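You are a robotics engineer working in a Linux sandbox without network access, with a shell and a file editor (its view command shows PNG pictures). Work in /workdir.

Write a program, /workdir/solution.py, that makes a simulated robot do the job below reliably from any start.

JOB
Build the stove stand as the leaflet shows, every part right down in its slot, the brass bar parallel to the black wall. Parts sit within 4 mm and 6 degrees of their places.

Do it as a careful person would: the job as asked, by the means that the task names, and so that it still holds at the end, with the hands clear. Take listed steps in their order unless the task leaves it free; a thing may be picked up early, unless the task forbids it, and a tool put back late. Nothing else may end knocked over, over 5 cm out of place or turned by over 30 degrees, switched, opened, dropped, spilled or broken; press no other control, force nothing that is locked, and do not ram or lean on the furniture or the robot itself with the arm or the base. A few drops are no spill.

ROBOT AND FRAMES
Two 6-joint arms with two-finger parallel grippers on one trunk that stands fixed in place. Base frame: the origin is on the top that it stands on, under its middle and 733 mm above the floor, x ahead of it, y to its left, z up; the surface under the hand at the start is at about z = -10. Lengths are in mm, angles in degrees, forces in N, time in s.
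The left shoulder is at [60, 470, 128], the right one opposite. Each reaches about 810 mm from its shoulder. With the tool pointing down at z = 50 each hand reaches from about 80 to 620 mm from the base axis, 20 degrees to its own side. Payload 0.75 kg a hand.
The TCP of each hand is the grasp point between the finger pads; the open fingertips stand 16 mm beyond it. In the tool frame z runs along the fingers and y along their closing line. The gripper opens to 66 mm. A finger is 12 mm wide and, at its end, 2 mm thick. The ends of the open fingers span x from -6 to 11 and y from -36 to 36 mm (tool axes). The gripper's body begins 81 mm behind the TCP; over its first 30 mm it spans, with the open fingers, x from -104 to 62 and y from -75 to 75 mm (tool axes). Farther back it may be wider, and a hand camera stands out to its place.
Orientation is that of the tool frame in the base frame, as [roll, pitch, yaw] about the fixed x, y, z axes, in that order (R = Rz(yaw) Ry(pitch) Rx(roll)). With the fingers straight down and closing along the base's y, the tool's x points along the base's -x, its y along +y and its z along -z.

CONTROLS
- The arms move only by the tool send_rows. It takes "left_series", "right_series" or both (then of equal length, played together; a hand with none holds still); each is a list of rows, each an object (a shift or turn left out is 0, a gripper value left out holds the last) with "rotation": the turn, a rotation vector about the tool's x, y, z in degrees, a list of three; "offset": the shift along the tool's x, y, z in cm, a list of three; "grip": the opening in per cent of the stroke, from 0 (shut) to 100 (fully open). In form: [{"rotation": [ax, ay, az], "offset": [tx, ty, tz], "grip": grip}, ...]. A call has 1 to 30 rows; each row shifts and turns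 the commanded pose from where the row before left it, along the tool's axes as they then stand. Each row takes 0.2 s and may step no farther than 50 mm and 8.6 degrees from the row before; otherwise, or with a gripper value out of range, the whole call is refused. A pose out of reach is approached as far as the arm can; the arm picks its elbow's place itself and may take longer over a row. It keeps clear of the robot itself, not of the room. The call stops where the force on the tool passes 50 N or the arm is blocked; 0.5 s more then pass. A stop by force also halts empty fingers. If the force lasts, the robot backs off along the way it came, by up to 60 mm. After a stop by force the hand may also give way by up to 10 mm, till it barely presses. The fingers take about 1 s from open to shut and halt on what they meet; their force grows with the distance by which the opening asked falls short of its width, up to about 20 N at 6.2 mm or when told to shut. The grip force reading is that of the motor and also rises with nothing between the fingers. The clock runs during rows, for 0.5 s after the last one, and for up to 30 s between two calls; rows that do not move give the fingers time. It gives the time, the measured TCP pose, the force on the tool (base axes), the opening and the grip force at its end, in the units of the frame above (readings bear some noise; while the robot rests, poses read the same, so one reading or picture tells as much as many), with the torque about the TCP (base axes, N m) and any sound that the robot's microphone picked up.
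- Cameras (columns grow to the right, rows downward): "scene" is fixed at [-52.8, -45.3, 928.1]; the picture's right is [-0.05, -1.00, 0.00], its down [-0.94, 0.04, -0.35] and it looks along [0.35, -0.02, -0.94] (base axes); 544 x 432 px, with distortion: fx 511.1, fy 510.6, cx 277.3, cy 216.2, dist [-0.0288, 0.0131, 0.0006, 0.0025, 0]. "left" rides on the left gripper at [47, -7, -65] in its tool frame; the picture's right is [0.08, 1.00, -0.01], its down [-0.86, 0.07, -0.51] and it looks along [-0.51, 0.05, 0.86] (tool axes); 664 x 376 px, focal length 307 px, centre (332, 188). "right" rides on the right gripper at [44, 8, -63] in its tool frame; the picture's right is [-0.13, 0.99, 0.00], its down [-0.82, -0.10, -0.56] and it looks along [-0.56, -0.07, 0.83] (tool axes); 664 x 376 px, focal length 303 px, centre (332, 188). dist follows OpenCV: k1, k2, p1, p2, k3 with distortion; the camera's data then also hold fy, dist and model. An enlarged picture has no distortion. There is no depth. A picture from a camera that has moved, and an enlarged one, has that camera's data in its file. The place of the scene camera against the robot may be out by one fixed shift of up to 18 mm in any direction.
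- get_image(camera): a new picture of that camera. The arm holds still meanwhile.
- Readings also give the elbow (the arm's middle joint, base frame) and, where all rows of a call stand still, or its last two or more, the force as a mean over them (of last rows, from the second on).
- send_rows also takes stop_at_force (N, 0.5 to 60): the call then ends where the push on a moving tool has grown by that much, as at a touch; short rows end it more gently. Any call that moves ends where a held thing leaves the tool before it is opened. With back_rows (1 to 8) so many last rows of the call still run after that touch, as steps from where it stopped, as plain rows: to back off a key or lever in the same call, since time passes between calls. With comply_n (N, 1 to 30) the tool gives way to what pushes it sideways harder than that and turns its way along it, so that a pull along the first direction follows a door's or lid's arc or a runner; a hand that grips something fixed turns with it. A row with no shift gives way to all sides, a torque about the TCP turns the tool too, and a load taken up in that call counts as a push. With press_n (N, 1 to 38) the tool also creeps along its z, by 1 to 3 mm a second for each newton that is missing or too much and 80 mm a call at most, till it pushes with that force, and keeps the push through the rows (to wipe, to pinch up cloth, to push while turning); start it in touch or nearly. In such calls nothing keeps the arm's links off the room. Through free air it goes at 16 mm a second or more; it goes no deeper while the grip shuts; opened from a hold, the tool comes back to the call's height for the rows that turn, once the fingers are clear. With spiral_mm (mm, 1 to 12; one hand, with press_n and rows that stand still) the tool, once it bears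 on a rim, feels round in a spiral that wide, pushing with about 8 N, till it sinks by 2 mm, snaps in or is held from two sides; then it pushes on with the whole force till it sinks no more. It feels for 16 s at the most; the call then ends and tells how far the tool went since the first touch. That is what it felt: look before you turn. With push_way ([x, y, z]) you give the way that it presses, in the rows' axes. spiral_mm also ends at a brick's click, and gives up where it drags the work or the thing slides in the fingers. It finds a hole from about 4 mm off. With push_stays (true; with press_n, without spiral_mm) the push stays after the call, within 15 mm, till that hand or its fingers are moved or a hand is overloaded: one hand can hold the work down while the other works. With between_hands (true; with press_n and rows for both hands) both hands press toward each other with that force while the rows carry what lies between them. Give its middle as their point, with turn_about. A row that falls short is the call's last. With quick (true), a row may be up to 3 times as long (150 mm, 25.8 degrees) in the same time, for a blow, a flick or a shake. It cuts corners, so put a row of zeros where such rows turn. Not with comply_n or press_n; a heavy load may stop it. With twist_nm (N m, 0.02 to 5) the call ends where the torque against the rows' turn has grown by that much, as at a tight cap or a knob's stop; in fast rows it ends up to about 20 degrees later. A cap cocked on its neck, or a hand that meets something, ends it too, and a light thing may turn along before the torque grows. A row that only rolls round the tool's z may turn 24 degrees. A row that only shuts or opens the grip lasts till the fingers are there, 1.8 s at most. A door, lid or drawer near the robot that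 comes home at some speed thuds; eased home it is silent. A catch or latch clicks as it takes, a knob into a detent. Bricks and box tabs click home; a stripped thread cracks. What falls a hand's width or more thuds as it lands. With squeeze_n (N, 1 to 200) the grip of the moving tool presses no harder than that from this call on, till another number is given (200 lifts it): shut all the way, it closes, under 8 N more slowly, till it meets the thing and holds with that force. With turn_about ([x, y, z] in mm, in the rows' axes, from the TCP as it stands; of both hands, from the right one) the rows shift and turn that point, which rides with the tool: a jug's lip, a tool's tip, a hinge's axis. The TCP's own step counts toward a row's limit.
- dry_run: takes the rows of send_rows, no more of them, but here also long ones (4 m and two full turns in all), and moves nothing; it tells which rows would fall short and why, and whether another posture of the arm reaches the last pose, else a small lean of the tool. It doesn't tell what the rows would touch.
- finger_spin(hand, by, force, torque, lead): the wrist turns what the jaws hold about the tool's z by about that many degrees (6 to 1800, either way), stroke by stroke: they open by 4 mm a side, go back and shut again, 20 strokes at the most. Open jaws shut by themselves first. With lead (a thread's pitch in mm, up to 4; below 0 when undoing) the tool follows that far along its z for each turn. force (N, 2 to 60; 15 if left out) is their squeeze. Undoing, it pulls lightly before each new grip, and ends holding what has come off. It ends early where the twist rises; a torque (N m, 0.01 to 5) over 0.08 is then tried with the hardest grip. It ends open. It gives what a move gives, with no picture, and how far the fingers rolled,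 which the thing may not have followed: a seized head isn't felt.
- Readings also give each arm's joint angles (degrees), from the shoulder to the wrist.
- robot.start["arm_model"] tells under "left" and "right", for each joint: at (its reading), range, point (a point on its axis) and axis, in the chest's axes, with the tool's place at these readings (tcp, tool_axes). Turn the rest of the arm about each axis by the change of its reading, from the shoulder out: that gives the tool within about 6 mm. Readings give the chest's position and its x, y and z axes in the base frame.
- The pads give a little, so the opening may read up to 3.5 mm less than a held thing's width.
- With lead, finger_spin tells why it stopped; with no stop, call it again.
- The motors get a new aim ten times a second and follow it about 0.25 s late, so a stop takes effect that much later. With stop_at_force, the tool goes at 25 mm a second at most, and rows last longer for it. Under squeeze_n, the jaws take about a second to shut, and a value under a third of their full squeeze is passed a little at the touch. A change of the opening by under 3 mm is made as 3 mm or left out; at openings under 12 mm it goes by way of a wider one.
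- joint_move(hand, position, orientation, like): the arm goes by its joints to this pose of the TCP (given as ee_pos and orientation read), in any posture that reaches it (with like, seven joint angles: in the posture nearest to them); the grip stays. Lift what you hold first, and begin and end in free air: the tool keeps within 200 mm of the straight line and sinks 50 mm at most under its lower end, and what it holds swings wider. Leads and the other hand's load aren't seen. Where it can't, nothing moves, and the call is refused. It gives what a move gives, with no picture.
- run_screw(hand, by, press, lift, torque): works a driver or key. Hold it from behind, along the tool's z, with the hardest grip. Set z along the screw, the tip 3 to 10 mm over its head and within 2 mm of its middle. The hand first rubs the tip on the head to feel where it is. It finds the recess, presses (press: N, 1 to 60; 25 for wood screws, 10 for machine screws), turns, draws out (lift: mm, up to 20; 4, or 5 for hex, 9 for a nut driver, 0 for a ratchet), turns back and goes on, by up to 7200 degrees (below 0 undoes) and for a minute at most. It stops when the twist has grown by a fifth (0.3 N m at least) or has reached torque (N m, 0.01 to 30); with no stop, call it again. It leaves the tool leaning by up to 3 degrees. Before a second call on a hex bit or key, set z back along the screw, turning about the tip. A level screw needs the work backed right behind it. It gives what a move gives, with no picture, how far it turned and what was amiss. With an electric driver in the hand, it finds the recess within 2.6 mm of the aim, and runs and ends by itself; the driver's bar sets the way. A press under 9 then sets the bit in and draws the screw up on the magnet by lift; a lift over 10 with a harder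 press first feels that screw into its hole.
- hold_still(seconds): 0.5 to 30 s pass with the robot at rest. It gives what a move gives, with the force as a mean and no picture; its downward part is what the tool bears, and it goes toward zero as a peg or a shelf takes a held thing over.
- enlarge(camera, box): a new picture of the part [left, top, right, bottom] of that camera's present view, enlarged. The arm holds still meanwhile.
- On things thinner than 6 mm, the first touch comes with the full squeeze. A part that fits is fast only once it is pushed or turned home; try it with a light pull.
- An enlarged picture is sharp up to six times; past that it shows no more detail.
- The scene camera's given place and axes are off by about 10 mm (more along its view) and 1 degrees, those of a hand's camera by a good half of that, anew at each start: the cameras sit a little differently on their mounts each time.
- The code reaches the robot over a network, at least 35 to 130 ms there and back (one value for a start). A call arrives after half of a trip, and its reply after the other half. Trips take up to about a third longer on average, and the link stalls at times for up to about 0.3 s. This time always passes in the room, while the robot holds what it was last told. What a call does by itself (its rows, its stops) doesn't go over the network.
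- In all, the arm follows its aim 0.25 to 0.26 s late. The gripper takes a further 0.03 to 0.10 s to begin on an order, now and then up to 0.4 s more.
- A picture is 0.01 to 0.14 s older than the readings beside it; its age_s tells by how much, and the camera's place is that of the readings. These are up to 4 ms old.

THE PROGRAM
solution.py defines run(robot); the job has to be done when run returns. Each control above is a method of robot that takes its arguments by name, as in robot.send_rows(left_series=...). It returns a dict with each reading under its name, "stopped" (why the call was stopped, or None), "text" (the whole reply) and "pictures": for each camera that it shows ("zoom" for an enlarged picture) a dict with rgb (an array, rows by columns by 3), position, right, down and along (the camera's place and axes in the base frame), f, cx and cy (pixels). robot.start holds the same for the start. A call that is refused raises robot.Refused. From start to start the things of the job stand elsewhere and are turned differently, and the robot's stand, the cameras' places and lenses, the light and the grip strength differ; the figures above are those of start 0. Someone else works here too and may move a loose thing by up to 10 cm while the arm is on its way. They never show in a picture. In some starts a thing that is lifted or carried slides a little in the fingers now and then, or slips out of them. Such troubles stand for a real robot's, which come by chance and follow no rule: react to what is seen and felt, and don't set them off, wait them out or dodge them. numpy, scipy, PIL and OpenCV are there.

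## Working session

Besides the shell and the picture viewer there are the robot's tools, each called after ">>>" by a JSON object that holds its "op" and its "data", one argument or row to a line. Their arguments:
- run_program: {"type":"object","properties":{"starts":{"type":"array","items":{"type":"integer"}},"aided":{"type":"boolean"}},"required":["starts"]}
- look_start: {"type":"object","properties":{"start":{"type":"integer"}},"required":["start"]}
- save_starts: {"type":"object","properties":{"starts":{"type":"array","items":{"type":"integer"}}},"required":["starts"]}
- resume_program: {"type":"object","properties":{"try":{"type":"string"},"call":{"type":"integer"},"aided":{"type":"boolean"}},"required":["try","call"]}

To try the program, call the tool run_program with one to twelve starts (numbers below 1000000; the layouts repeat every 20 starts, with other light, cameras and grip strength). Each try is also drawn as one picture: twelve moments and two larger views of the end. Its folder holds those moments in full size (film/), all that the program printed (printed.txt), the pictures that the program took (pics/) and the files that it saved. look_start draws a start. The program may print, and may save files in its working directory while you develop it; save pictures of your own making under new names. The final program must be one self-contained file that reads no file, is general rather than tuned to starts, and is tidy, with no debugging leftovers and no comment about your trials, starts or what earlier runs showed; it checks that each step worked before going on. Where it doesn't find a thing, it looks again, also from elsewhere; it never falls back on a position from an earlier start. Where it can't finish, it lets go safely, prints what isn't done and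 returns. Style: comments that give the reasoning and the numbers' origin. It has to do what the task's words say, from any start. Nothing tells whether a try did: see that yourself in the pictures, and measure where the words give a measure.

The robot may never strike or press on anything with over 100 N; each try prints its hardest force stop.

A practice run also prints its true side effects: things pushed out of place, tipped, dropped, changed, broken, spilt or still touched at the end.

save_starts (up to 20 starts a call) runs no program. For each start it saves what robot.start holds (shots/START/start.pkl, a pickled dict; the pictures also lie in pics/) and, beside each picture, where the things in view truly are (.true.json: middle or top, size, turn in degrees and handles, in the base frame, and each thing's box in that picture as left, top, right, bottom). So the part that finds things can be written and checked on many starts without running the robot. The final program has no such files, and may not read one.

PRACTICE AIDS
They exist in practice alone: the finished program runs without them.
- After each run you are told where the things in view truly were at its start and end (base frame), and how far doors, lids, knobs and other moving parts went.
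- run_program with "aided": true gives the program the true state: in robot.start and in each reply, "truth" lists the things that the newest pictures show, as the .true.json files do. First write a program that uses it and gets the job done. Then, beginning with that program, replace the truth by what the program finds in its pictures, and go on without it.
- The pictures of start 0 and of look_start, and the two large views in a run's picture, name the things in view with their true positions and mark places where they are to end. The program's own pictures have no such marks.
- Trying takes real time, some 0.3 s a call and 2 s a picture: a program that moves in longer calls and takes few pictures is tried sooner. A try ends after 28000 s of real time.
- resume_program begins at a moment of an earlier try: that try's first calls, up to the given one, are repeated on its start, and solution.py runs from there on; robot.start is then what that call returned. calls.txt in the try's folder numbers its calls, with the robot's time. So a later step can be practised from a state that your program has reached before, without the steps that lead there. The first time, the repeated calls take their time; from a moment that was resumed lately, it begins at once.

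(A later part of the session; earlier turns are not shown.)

```bash
cd /workdir && ls -la . src dev runs && wc -l src/*.py && cat src/a_geom.py
```

```text
.:
total 48
drwxr-xr-x  8 agent agent 4096 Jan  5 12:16 .
drwxr-xr-x 22 root  root  4096 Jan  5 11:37 ..
drwxr-xr-x  2 agent agent 4096 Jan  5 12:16 dev
-rw-r--r--  1 agent agent  577 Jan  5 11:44 mont.py
drwxr-xr-x  2 agent agent 4096 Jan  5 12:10 pics
drwxr-xr-x 12 agent agent 4096 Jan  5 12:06 runs
drwxr-xr-x 22 agent agent 4096 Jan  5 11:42 shots
-rw-r--r--  1 agent agent 3987 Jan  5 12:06 solution.py
drwxr-xr-x  2 agent agent 4096 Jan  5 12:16 src
drwxr-xr-x  3 agent agent 4096 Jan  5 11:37 start0
-rw-r--r--  1 agent agent  906 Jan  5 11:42 tab.py

dev:
total 96
drwxr-xr-x 2 agent agent  4096 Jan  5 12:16 .
drwxr-xr-x 8 agent agent  4096 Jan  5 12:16 ..
-rw-r--r-- 1 agent agent   876 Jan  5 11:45 base0.py
-rw-r--r-- 1 agent agent   840 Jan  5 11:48 base1.py
-rw-r--r-- 1 agent agent  1075 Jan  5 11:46 c1.py
-rw-r--r-- 1 agent agent  1589 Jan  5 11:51 c2.py
-rw-r--r-- 1 agent agent  1224 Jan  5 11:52 c3.py
-rw-r--r-- 1 agent agent  1716 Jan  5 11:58 c4.py
-rw-r--r-- 1 agent agent   762 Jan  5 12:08 c5.py
-rw-r--r-- 1 agent agent  1513 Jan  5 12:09 c6.py
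-rw-r--r-- 1 agent agent  1770 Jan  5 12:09 c7.py
-rw-r--r-- 1 agent agent  3188 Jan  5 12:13 c8.py
-rw-r--r-- 1 agent agent   897 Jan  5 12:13 c9.py
-rw-r--r-- 1 agent agent  5217 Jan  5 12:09 cal.py
-rw-r--r-- 1 agent agent  1063 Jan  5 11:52 kin.py
-rw-r--r-- 1 agent agent   875 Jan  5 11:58 plot.py
-rw-r--r-- 1 agent agent  2802 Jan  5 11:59 pre.py
-rw-r--r-- 1 agent agent 16205 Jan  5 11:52 rec18.pkl
-rw-r--r-- 1 agent agent  1099 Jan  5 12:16 t1.py
-rw-r--r-- 1 agent agent   332 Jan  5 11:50 v1.py

runs:
total 48
drwxr-xr-x 12 agent agent 4096 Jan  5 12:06 .
drwxr-xr-x  8 agent agent 4096 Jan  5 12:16 ..
drwxr-xr-x  3 agent agent 4096 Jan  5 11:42 002_start1
drwxr-xr-x  4 agent agent 4096 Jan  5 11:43 003_start10
drwxr-xr-x  4 agent agent 4096 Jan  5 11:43 003_start17
drwxr-xr-x  4 agent agent 4096 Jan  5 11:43 003_start8
drwxr-xr-x  4 agent agent 4096 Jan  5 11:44 004_start8
drwxr-xr-x  4 agent agent 4096 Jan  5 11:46 005_start0
drwxr-xr-x  4 agent agent 4096 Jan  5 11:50 006_start18
drwxr-xr-x  3 agent agent 4096 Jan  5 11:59 007_start38
drwxr-xr-x  4 agent agent 4096 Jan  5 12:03 008_start38
drwxr-xr-x  4 agent agent 4096 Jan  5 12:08 009_start38

src:
total 44
drwxr-xr-x 2 agent agent  4096 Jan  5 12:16 .
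drwxr-xr-x 8 agent agent  4096 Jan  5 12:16 ..
-rw-r--r-- 1 agent agent 10167 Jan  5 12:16 a_geom.py
-rw-r--r-- 1 agent agent  9061 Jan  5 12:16 b_vision.py
-rw-r--r-- 1 agent agent  8603 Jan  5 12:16 c_arm.py
  275 src/a_geom.py
  184 src/b_vision.py
  176 src/c_arm.py
  635 total
"""Builds the stove stand: dish, burner, posts, red walls, black wall, brass bar, steel bar.

The fits leave about half a millimetre, while the arms are read millimetres and degrees off. So
everything is measured against the work itself, by fitting the parts' edges to the pictures of the
two hand cameras: one hand carries a part while the other watches from the side.

Lengths are in mm. A pose is a 4 x 4 matrix; a twist is a shift followed by a rotation vector.
"""
from functools import cached_property
from itertools import product

import cv2
import numpy as np
from numpy.linalg import inv, norm
from scipy.optimize import least_squares
from scipy.spatial import ConvexHull
from scipy.spatial.transform import Rotation

DEG = np.pi / 180
X, Y, Z = np.eye(3)


# ---------------------------------------------------------------- geometry

def pose(position=(0, 0, 0), axes=np.eye(3)):
    T = np.eye(4)
    T[:3, :3], T[:3, 3] = axes, position
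    return T


def shift(x=0, y=0, z=0):
    return pose((x, y, z))


def twist(v):
    return pose(v[:3], cv2.Rodrigues(np.array(v[3:], float))[0])


def untwist(T):
    return np.r_[T[:3, 3], Rotation.from_matrix(T[:3, :3]).as_rotvec()]


def turn(axis, angle):
    return twist(np.concatenate([(0, 0, 0), axis * angle]))


def about(point, T):
    """The motion T with its centre of rotation at a point."""
    return pose(point) @ T @ pose(-np.asarray(point))


def apply(T, points):
    return points @ T[:3, :3].T + T[:3, 3]


def blend(A, B, share):
    """The pose that lies a share of the straight way from A to B."""
    return A @ twist(share * untwist(inv(A) @ B))


def yaw_of(T):
    return np.arctan2(T[1, 0], T[0, 0])


def unit(v):
    return v / (norm(v, axis=-1, keepdims=True) + 1e-12)


def spread(x, y, z, roll, pitch, yaw):
    """Standard deviations of a pose along and about its own axes, from mm and degrees."""
    return np.array([x, y, z, roll * DEG, pitch * DEG, yaw * DEG])


def rectangle(half_x, half_y, z, x=0, y=0):
    signs = [(-1, -1), (1, -1), (1, 1), (-1, 1), (-1, -1)]
    return np.array([(x + i * half_x, y + j * half_y, z) for i, j in signs], float)


def circle(radius, z, sides=60):
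    angles = np.linspace(0, 2 * np.pi, sides + 1)
    return np.c_[radius * np.cos(angles), radius * np.sin(angles), np.full(sides + 1, z)]


def solid(*outlines):
    """The convex hull of some outlines, as planes (a, b, c, d) that are negative inside."""
    return np.unique(ConvexHull(np.vstack(outlines)).equations.round(6), axis=0)


def block(half_x, half_y, bottom, top, x=0, y=0):
    return solid(rectangle(half_x, half_y, bottom, x, y), rectangle(half_x, half_y, top, x, y))


def clearance(points, solids):
    """About how far the nearest of the points stays from the solids; negative inside."""
    return min((points @ s[:, :3].T + s[:, 3]).max(axis=1).min() for s in solids)


def hidden(points, eye, solids):
    """Which points have a solid between them and the eye."""
    result = np.zeros(len(points), bool)
    for planes in solids:
        # Solids count as 0.1 mm smaller, so that an edge isn't hidden by the face that it lies on.
        near = points @ planes[:, :3].T + planes[:, 3] + 0.1
        slope = eye @ planes[:, :3].T + planes[:, 3] + 0.1 - near
        crossing = -near / np.where(slope == 0, 1e-9, slope)
        enters = np.where(slope < 0, crossing, 0).max(axis=1)
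        leaves = np.where(slope >= 0, crossing, 1).min(axis=1)
        result |= enters < leaves
    return result


class Shape:
    """Points along a thing's edges, the edges' directions there, and its bulk as convex solids."""

    def __init__(self, points=(), directions=(), solids=()):
        self.points = np.reshape(points, (-1, 3))
        self.directions = np.reshape(directions, (-1, 3))
        self.solids = list(solids)

    @classmethod
    def drawn(cls, lines, solids, step):
        points, directions = [], []
        for line in lines:
            for a, b in zip(line[:-1], line[1:]):
                count = max(1, round(norm(b - a) / step))
                points += [a + (b - a) * (i + 0.5) / count for i in range(count)]
                directions += [unit(b - a)] * count
        return cls(points, directions, solids)

    def at(self, T):
        back = inv(T)
        return Shape(apply(T, self.points), self.directions @ T[:3, :3].T,
                     [s @ back for s in self.solids])

    def scaled(self, factor):
        return Shape(self.points * factor, self.directions,
                     [s * (1, 1, 1, factor) for s in self.solids])

    def __add__(self, other):
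        return Shape(np.vstack([self.points, other.points]),
                     np.vstack([self.directions, other.directions]), self.solids + other.solids)


# ---------------------------------------------------------------- the kit

# The proportions are measured in enlarged pictures, for a foot 150 wide. The kit's size varies
# as a whole and is found at run time. Each thing's origin is the middle of its underside.
FOOT_TOP = 24
SOCKET_OFFSET = 52
SOCKET_FLOOR = 6
RECESS_FLOOR = 19
DISH_RADIUS, DISH_HEIGHT, DISH_FLOOR = 29, 16, 2
BURNER_RADIUS, BURNER_HEIGHT = 26.5, 36
POST_HALF, POST_HEIGHT = 9, 93
WALL_HALF, WALL_HEIGHT, NOTCH_DEPTH = 47, 70, 12
BAR_HALF, BAR_HEIGHT = 64, 22
PLATE_HALF = 1.25
POST_SLOTS = (-75, -25, 25, 75)
PLATE_SLOTS = (-95, -57, -19, 19, 57, 95)
CORNERS = list(product((-1, 1), repeat=2))


def foot_shape():
    sockets = [rectangle(9.4, 9.4, FOOT_TOP, i * SOCKET_OFFSET, j * SOCKET_OFFSET)
               for i, j in CORNERS]
    return (Shape.drawn([rectangle(74.9, 74.9, FOOT_TOP), circle(30, FOOT_TOP)],
                        [block(75, 75, 0, FOOT_TOP)], 4)
            + Shape.drawn(sockets, [], 2))


def holder_shape(half_x, half_y, height):
    top = rectangle(half_x, half_y, height)
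    uprights = [np.array([p, p * (1, 1, 0)]) for p in top[:4]]
    return Shape.drawn([top, top * (1, 1, 0), *uprights], [block(half_x, half_y, 0, height)], 4)


def dish_shape():
    lines = [circle(DISH_RADIUS, DISH_HEIGHT), circle(DISH_RADIUS - 1, DISH_HEIGHT),
             circle(DISH_RADIUS, 0)]
    return Shape.drawn(lines, [solid(lines[0], lines[2])], 3)


def burner_shape():
    lines = [circle(20.5, BURNER_HEIGHT), circle(BURNER_RADIUS, 28), circle(BURNER_RADIUS, 5)]
    return Shape.drawn(lines, [solid(*(line[::2] for line in lines))], 3)


def post_shape():
    """A square bar with a groove 3.7 wide and 5 deep down each side."""
    h, lip, core = POST_HALF, 1.85, POST_HALF - 5
    side = np.array([(h, -h, 0), (h, -lip, 0), (core, -lip, 0), (core, lip, 0), (h, lip, 0),
                     (h, h, 0)])
    up = Z * POST_HEIGHT
    lines = [side, side + up] + [np.array([p, p + up]) for p in side[[0, 1, 4]]]
    solids = [block((h - lip) / 2, (h - lip) / 2, 0, POST_HEIGHT, i * (h + lip) / 2,
                    j * (h + lip) / 2) for i, j in CORNERS]
    return Shape.drawn([apply(turn(Z, k * 90 * DEG), line) for k in range(4) for line in lines],
                       solids + [block(core, core, 0, POST_HEIGHT)], 2)


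def plate_shape(half_profile, half_length, height):
    """A plate along x, from the right half of its outline as (x, z)."""
    half = np.array([(x, PLATE_HALF, z) for x, z in half_profile])
    lines = [half * (i, j, 1) for i, j in CORNERS]
    lines += [np.array([(i * half_length, y, z) for y in (-PLATE_HALF, PLATE_HALF)])
              for i in (-1, 1) for z in (0, height)]
    return Shape.drawn(lines, [block(half_length, PLATE_HALF, 0, height)], 1.6)


def wall_shape(port):
    h = WALL_HEIGHT
    under = [(24, 0)] if port else [(0, 0)]
    notch = [(4.9, h), (1.9, h - 3), (1.9, h - NOTCH_DEPTH), (0, h - NOTCH_DEPTH)]
    return plate_shape(under + [(WALL_HALF, 0), (WALL_HALF, h)] + notch, WALL_HALF, h)


def bar_shape(lap_on_top):
    """A bar with four teeth at each end of its top, and a lap half way through its middle."""
    h = BAR_HEIGHT
    teeth = [p for x in (56, 46, 36, 26) for p in ((x + 3, h), (x, h - 2), (x - 3, h))]
    rest = [(BAR_HALF, 0), (BAR_HALF, h)] + teeth
    if lap_on_top:
        profile = [(0, 0)] + rest + [(3.9, h), (1.8, h - 2), (1.8, h / 2), (0, h / 2)]
    else:
        profile = [(0, h / 2), (1.8, h / 2), (1.8, 2), (3.9, 0)] + rest + [(0, h)]
    return plate_shape(profile, BAR_HALF, h)


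SHAPES = {
    "foot": foot_shape(),
    "post holder": holder_shape(105, 30, 22),
    "plate holder": holder_shape(115, 75, 20),
    "dish": dish_shape(),
    "burner": burner_shape(),
    "post": post_shape(),
    "red wall": wall_shape(port=False),
    "black wall": wall_shape(port=True),
    "brass bar": bar_shape(lap_on_top=True),
    "steel bar": bar_shape(lap_on_top=False),
}


# ---------------------------------------------------------------- the gripper

STROKE = 66
FINGERTIP = np.array([2.5, 0, 16])      # middle of the fingers' ends in the tool frame
DOWN = turn(Y, np.pi)                   # fingers straight down, camera towards the base's -x


def finger_shape(gap, margin=0.0):
    """The two wedges as the hand's own camera sees them; the slopes are fitted to its pictures."""
    lines, solids = [], []
    for side in (-1, 1):
        mirror = np.array([1, side, 1])
        near, far = np.array([(7.5, gap / 2 - 0.13, 16), (-2.45, gap / 2 - 0.13, 16)])
        outer = near + 1.67 * Y
        lines += [np.array(line) * mirror for line in (
            (near, far), (outer, outer + 14 * np.array([0.2, 0.44, -1])),
            (far, far + 22 * np.array([-0.36, 0.1, -1])))]
        tip = rectangle(5 + margin, 0.9 + margin, 16 + margin, 2.5, gap / 2 + 0.8)
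        root = rectangle(32 + margin, 22 + margin, -81, -5, gap / 2 + 22)
        solids.append(solid(tip * mirror, root * mirror))
    return Shape.drawn(lines, solids, 1)


def gripper_body():
    """The finger rails across y, the bracket along x, and the camera below the bracket's end."""
    boxes = [(30, 75, -120, -81, 0), (88, 28, -160, -81, -26), (16, 20, -81, -55, 50)]
    lines = [rectangle(x, y, z, middle) for x, y, *ends, middle in boxes for z in ends]
    return Shape.drawn(lines, [block(*box) for box in boxes], 12)


GRIPPER_BODY = gripper_body()
```

```bash
cd /workdir && cat src/b_vision.py src/c_arm.py
```

```text
# ---------------------------------------------------------------- fitting shapes to pictures

BINS = 8        # classes of edge direction, 22.5 degrees each


def direction_bin(normals):
    return np.round(np.arctan2(normals[..., 1], normals[..., 0]) / np.pi * BINS).astype(int) % BINS


def colour_gradient(image):
    """Per pixel, the slope (levels per px) of the colour channel that changes most."""
    dx = cv2.Sobel(image, cv2.CV_32F, 1, 0, scale=1 / 8)
    dy = cv2.Sobel(image, cv2.CV_32F, 0, 1, scale=1 / 8)
    channel = (dx * dx + dy * dy).argmax(axis=2)[..., None]
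    return [np.take_along_axis(d, channel, 2)[..., 0] for d in (dx, dy)]


def edge_distances(dx, dy, threshold):
    """For each class of direction, each pixel's distance to the nearest edge running that way."""
    gain = 100
    edges = cv2.Canny((dx * gain).astype(np.int16), (dy * gain).astype(np.int16),
                      threshold * gain, 1.7 * threshold * gain, L2gradient=True)
    rows, columns = np.nonzero(edges)
    classes = np.arctan2(dy[rows, columns], dx[rows, columns]) / np.pi * BINS
    maps = []
    for k in range(BINS):
        chosen = abs((classes - k + BINS / 2) % BINS - BINS / 2) < 1
        blank = np.ones(edges.shape, np.uint8)
        blank[rows[chosen], columns[chosen]] = 0
        maps.append(cv2.distanceTransform(blank, cv2.DIST_L2, 3))
    return np.minimum(maps, 1000)


class View:
    """One picture, with its camera's pose in whichever frame is being worked in."""

    def __init__(self, picture, camera, fingers):
        self.rgb = np.asarray(picture["rgb"])
        self.size = np.array(self.rgb.shape[1::-1])
        self.f = picture["f"]
        # cx and cy count from the picture's corner, array indices from the first pixel's middle.
        self.centre = np.array([picture["cx"], picture["cy"]]) - 0.5
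        self.camera = camera
        self.fingers = fingers      # solids in the camera's frame

    @cached_property
    def image(self):
        return cv2.GaussianBlur(self.rgb.astype(np.float32), (0, 0), 0.8)

    @cached_property
    def gradient(self):
        return colour_gradient(self.image)

    @cached_property
    def threshold(self):
        """The weakest slope that counts as an edge. Most pixels show nothing but the grain."""
        return max(1.0, 2.6 * float(np.percentile(np.hypot(*self.gradient)[::3, ::3], 40)))

    @cached_property
    def distances(self):
        return edge_distances(*self.gradient, self.threshold)

    def project(self, points):
        local = apply(inv(self.camera), points)
        return self.centre + self.f * local[..., :2] / np.maximum(local[..., 2:], 5)

    def shows(self, points, solids=()):
        pixels = self.project(points)
        shown = np.all((pixels > 3) & (pixels < self.size - 4), axis=1)
        shown[shown] = ~hidden(apply(inv(self.camera), points[shown]), np.zeros(3), self.fingers)
        shown[shown] = ~hidden(points[shown], self.camera[:3, 3], solids)
        return shown

    def sample(self, pixels):
        pixels = np.asarray(pixels, np.float32)
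        return cv2.remap(self.image, pixels[..., 0], pixels[..., 1], cv2.INTER_LINEAR,
                         borderMode=cv2.BORDER_REPLICATE)

    def linearise(self, T, points, directions):
        """The edge points' pixels, their normals, and how the pixels follow a twist of T."""
        pixels = self.project(apply(T, points))
        along = unit(self.project(apply(T, points + 0.01 * directions)) - pixels)
        flow = np.stack([(self.project(apply(T @ twist(1e-4 * e), points)) - pixels) / 1e-4
                         for e in np.eye(6)], axis=2)
        return pixels, along[:, ::-1] * (1, -1), flow

    def edge_offsets(self, pixels, normals, reach):
        """How far along each normal the picture has an edge, to a fraction of a pixel, or inf."""
        steps = np.arange(-reach - 1.5, reach + 1.6, 0.5)
        line = pixels[:, None] + steps[:, None] * normals[:, None]
        along = (normals[:, ::-1] * (1, -1))[:, None]
        profile = np.mean([self.sample(line + k * along) for k in (-1.5, 0, 1.5)], axis=0)
        slope = abs(profile[:, 4:] - profile[:, :-4]).max(axis=2) / 2
        before, here, after = slope[:, :-2], slope[:, 1:-1], slope[:, 2:]
        steps = steps[3:-3]
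        peaks = (here >= before) & (here > after) & (here > 0.8 * self.threshold)
        merit = peaks * here * np.exp(-(steps / reach) ** 2)
        best = np.arange(len(pixels)), merit.argmax(axis=1)
        bend = np.minimum(before[best] - 2 * here[best] + after[best], -1e-6)
        offsets = steps[best[1]] + 0.25 * (before[best] - after[best]) / bend
        return np.where(peaks[best], offsets, np.inf)


class Fit:
    """The pose near a guess at which a shape's edges lie best on the edges in some views.

    sigma is the guess's spread and cover holds the solids that may be in the way. Afterwards,
    support is the share of the visible edge points that the pictures bear out, count is the
    number of those points, and error is the spread that is left.
    """

    def __init__(self, shape, guess, sigma, views, cover=(), trials=1500):
        self.shape, self.guess, self.sigma = shape, guess, sigma
        self.views, self.cover = views, list(cover)
        self.pose, self.support, self.count, self.error = guess, 0.0, 0, sigma
        self.search(trials)
        self.refine()

    def visible(self, most):
        """For each view, up to so many of the edge points that it shows, with their directions."""
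        placed = self.shape.at(self.pose)
        for view in self.views:
            shown = np.flatnonzero(view.shows(placed.points, placed.solids + self.cover))
            if len(shown) >= 8:
                shown = shown[np.linspace(0, len(shown) - 1, min(most, len(shown))).astype(int)]
                yield view, self.shape.points[shown], self.shape.directions[shown]

    def search(self, trials):
        """Breeds random poses from coarse to fine; a local fit would stick on a parallel edge."""
        seen = list(self.visible(150 // len(self.views) + 20))
        if not seen or not trials:
            return
        linear = [view.linearise(self.guess, points, ways) for view, points, ways in seen]
        flow = np.vstack([f for *_, f in linear]) * self.sigma
        moments, axes = np.linalg.eigh(np.einsum("nki,nkj->ij", flow, flow) / len(flow))
        pixels_per_sigma = np.sqrt(np.maximum(moments, 1e-9))
        tolerance = max(1.5, 0.6 * pixels_per_sigma[-1])
        random = np.random.default_rng(0)
        tries = random.normal(size=(trials, 6)) * 1.2
        tries[0] = 0
        while True:
            twists = tries * self.sigma
            turns = Rotation.from_rotvec(twists[:, 3:]).as_matrix().transpose(0, 2, 1)
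            hits = []
            for (view, points, _), (_, normals, _) in zip(seen, linear):
                pixels = view.project(apply(self.guess, points @ turns + twists[:, None, :3]))
                pixels = np.clip(pixels + 0.5, 0, view.size - 1).astype(int)
                gaps = view.distances[direction_bin(normals), pixels[..., 1], pixels[..., 0]]
                hits.append(np.maximum(0, 1 - gaps / (1.5 * tolerance)))
            merit = np.hstack(hits).mean(axis=1) - 0.002 * (tries ** 2).sum(axis=1)
            parents = tries[np.argsort(-merit)[:trials // 60]]
            if tolerance <= 1.0:
                break
            tolerance = max(1.0, 0.65 * tolerance)
            steps = random.normal(size=(len(parents), 24, 6))
            steps *= np.minimum(0.6, 0.7 * tolerance / pixels_per_sigma)
            tries = np.vstack([parents, (parents[:, None] + steps @ axes.T).reshape(-1, 6)])
        self.pose = self.guess @ twist(parents[0] * self.sigma)

    def refine(self):
        """Robust Gauss-Newton steps on the distances to the edges, held by the guess."""
        seen = list(self.visible(500))
        if not seen:
            return
        for reach in (4, 3, 3, 2, 2, 2):
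            slopes, offsets = [], []
            for view, points, directions in seen:
                pixels, normals, flow = view.linearise(self.pose, points, directions)
                slopes.append(np.einsum("nk,nki->ni", normals, flow))
                offsets.append(view.edge_offsets(pixels, normals, reach))
            slopes, offsets = np.vstack(slopes), np.concatenate(offsets)
            found = np.isfinite(offsets)
            slopes, offsets, step = slopes[found], offsets[found], np.zeros(6)
            pull = untwist(inv(self.guess) @ self.pose) / self.sigma ** 2
            for _ in range(3):
                weighted = slopes.T / (1 + ((offsets - slopes @ step) / (reach / 4)) ** 2)
                information = weighted @ slopes + np.diag(self.sigma ** -2.0)
                step = np.linalg.solve(information, weighted @ offsets - pull)
            self.pose = self.pose @ twist(step)
        self.count = int((abs(offsets - slopes @ step) < 1.2).sum())
        self.support = self.count / len(found)
        self.error = np.sqrt(np.diag(inv(information)))


# ---------------------------------------------------------------- the arms

class Trouble(Exception):
    """A step didn't work."""


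class Arm:
    """One arm with its camera.

    Joint angles are counted alike for both arms: swing, the upper arm's lean from upright, the
    elbow's bend, and the wrist's roll, bend and roll. A "true" pose is one with the calibration
    of the joints applied; the motors' readings and aims are without it.
    """

    def __init__(self, robot, side, readings):
        self.robot, self.side, self.readings = robot, side, readings
        model = robot.start["arm_model"][side]
        shoulder, elbow, wrist = np.array(model["point"])[[1, 3, 5]]
        self.shoulder = shoulder + robot.start["chest position"]
        self.links = norm([elbow - shoulder, wrist - elbow, model["tcp"] - wrist], axis=1)
        self.outward = np.sign(self.shoulder[1])
        self.calibration = np.zeros(10)     # six joint offsets and the sag of joints 2 to 5
        self.aim = self.read()              # the commanded pose, which the robot doesn't report
        self.lead = np.zeros(6)             # by how much each joint's aim must exceed its goal
        picture = robot.start["pictures"][side]
        axes = Rotation.from_matrix(np.c_[picture["right"], picture["down"], picture["along"]])
        self.mount = inv(self.read()) @ pose(picture["position"], axes.as_matrix())
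        self.lens = View(picture, np.eye(4), [])

    # ---- kinematics

    def forward(self, q):
        upper, fore, hand = self.links
        out = upper * np.sin(q[1]) + fore * np.sin(q[1] + q[2])
        up = upper * np.cos(q[1]) + fore * np.cos(q[1] + q[2])
        return (pose(self.shoulder) @ turn(Z, q[0]) @ shift(out, 0, up) @ turn(Y, q[1] + q[2])
                @ turn(Z, q[3]) @ turn(Y, q[4]) @ turn(Z, q[5]) @ shift(z=hand))

    def wrist(self, T):
        """The way from the shoulder to the wrist."""
        return T[:3, 3] - self.links[2] * T[:3, 2] - self.shoulder

    def inverse(self, T):
        upper, fore, _ = self.links
        x, y, z = self.wrist(T)
        cosine = (x * x + y * y + z * z - upper ** 2 - fore ** 2) / (2 * upper * fore)
        bend = np.arccos(np.clip(cosine, -1, 1))
        lean = (np.arctan2(np.hypot(x, y), z)
                - np.arctan2(fore * np.sin(bend), upper + fore * np.cos(bend)))
        swing = np.arctan2(y, x)
        R = turn(Y, -lean - bend) @ turn(Z, -swing) @ T
        return np.array([swing, lean, bend, np.arctan2(R[1, 2], R[0, 2]),
                         np.arccos(np.clip(R[2, 2], -1, 1)), np.arctan2(R[2, 1], -R[2, 0])])

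    @staticmethod
    def joint_error(q, calibration):
        """True minus read joint angles: an offset, and a sag that grows with the weight's lever."""
        fore = q[1] + q[2]
        hand = np.cos(fore) * np.cos(q[3]) * np.sin(q[4]) + np.sin(fore) * np.cos(q[4])
        levers = [0, (np.sin(q[1]) + np.sin(fore)) / 2, np.sin(fore) + 0.3 * hand,
                  -np.sin(fore) * np.sin(q[3]) * np.sin(q[4]), hand, 0]
        return calibration[:6] + np.r_[0, calibration[6:], 0] * levers

    def motors(self, T):
        """The joint readings at which the tool truly is at T."""
        q = self.inverse(T)
        rough = q - self.joint_error(q, self.calibration)
        return q - self.joint_error(rough, self.calibration)

    def strain(self, T):
        """How close a true pose comes to the arm's limits: 0 is easy, over 1 is out of reach."""
        if norm(self.wrist(T)) > self.links[:2].sum() - 6:
            return 1 + norm(self.wrist(T)) - self.links[:2].sum() + 6
        _, lean, bend, roll, nod, spin = self.motors(T) / DEG
        # Each joint's angle, where it gets uncomfortable, and its limit less a few degrees.
        ranges = [(lean, 68, 78), (bend, 45, 16), (bend, 135, 152), (nod, 35, 15), (nod, 112, 122),
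                  (abs(roll), 70, 110), (abs(spin), 160, 170)]
        return max(0, *((angle - easy) / (limit - easy) for angle, easy, limit in ranges))

    def within_reach(self, T, pivot=None):
        """T, leant outward about a point as far as it takes for the wrist to get there."""
        pivot = T[:3, 3] if pivot is None else pivot
        axis = unit(np.cross(pivot - self.shoulder, Z))
        leant = [about(pivot, turn(axis, angle * DEG)) @ T for angle in range(0, 61, 3)]
        return next((U for U in leant if self.strain(U) < 0.9), None) if any(
            self.strain(U) < 0.9 for U in leant) else min(leant, key=self.strain)

    # ---- readings

    def read(self):
        axes = Rotation.from_euler("xyz", self.readings[self.side + "_orientation"], degrees=True)
        return pose(self.readings[self.side + "_ee_pos"], axes.as_matrix())

    def joints(self):
        return self.inverse(self.read())

    def tool(self):
        q = self.joints()
        return self.forward(q + self.joint_error(q, self.calibration))

    def gap(self):
        return self.readings[self.side + "_finger_gap"]

    def look(self, points=None, margin=0.0):
        """A picture of all that the camera sees, or enlarged on some points (base frame)."""
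        camera = self.tool() @ self.mount
        size = self.lens.size
        middle, share = size / 2, 1.0
        if points is not None:
            local = apply(inv(camera), points)
            pixels = self.lens.project(np.vstack([local - margin * (X + Y),
                                                  local + margin * (X + Y)]))
            low, high = np.clip([pixels.min(axis=0), pixels.max(axis=0)], 0, size)
            share = max(1 / 6, *((high - low) / size))      # no sharper beyond six times
            middle = np.clip((low + high) / 2, size * share / 2, size * (1 - share / 2))
        box = np.r_[middle - size * share / 2, middle + size * share / 2].round().astype(int)
        reply = self.robot.enlarge(camera=self.side, box=box.tolist())
        fingers = finger_shape(self.gap(), margin=0.6).at(inv(self.mount))
        return View(reply["pictures"]["zoom"], camera, fingers.solids)

    # ---- motion

    def send(self, rows, **options):
        reply = self.robot.send_rows(**{self.side + "_series": rows}, **options)
        self.readings.update(reply)
        return reply

    def rows(self, aims):
        steps = [untwist(inv(a) @ b) for a, b in zip([self.aim] + aims, aims)]
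        return [{"offset": (s[:3] / 10).tolist(), "rotation": (s[3:] / DEG).tolist()}
                for s in steps]

    def follow(self, aims):
        """Sends one row per aim and two at rest, for the motors to catch up. False if stopped."""
        aims = aims + [aims[-1]] * 2
        for first in range(0, len(aims), 30):
            batch = aims[first:first + 30]
            reply = self.send(self.rows(batch))
            self.aim = batch[-1]
            if reply["stopped"] or "short" in reply["text"]:
                self.aim, self.lead = self.read(), np.zeros(6)
                return False
        return True

    def aim_for(self, T):
        return self.forward(self.motors(T) + self.lead)

    @staticmethod
    def line(A, B, speed):
        """Aims along the straight way from A to B at a speed in mm/s; a row lasts 0.2 s."""
        way = untwist(inv(A) @ B)
        count = int(np.ceil(max(norm(way[:3]) / (0.2 * speed), norm(way[3:]) / (5 * DEG), 0.1)))
        return [blend(A, B, (i + 1) / count) for i in range(count)]

    def slide(self, T, speed=60):
        """Moves the tool straight to a true pose."""
        return self.follow(self.line(self.aim, self.aim_for(T), speed))

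    def swing(self, *poses):
        """Moves through true poses joint by joint, which keeps to the joints' ranges."""
        knots = np.array([self.inverse(self.aim)] + [self.motors(T) + self.lead for T in poses])
        fine = np.vstack([knots[:1]] + [np.linspace(a, b, 13)[1:]
                                        for a, b in zip(knots, knots[1:])])
        tools = [self.forward(q) for q in fine]
        steps = np.array([untwist(inv(a) @ b) for a, b in zip(tools, tools[1:])])
        # Eased in and out, the fastest row is 1.57 times the mean of 24 mm or 5 degrees.
        cost = np.maximum(norm(steps[:, :3], axis=1) / 24, norm(steps[:, 3:], axis=1) / (5 * DEG))
        done = np.r_[0, np.cumsum(cost + 1e-9)]
        shares = (1 - np.cos(np.linspace(0, np.pi, int(done[-1]) + 4)[1:])) / 2
        path = np.array([np.interp(shares * done[-1], done, joint) for joint in fine.T]).T
        return self.follow([self.forward(q) for q in path])

    def open_to(self, gap):
        self.send([{"grip": float(np.clip(100 * gap / STROKE, 0, 100))}, {}])
```

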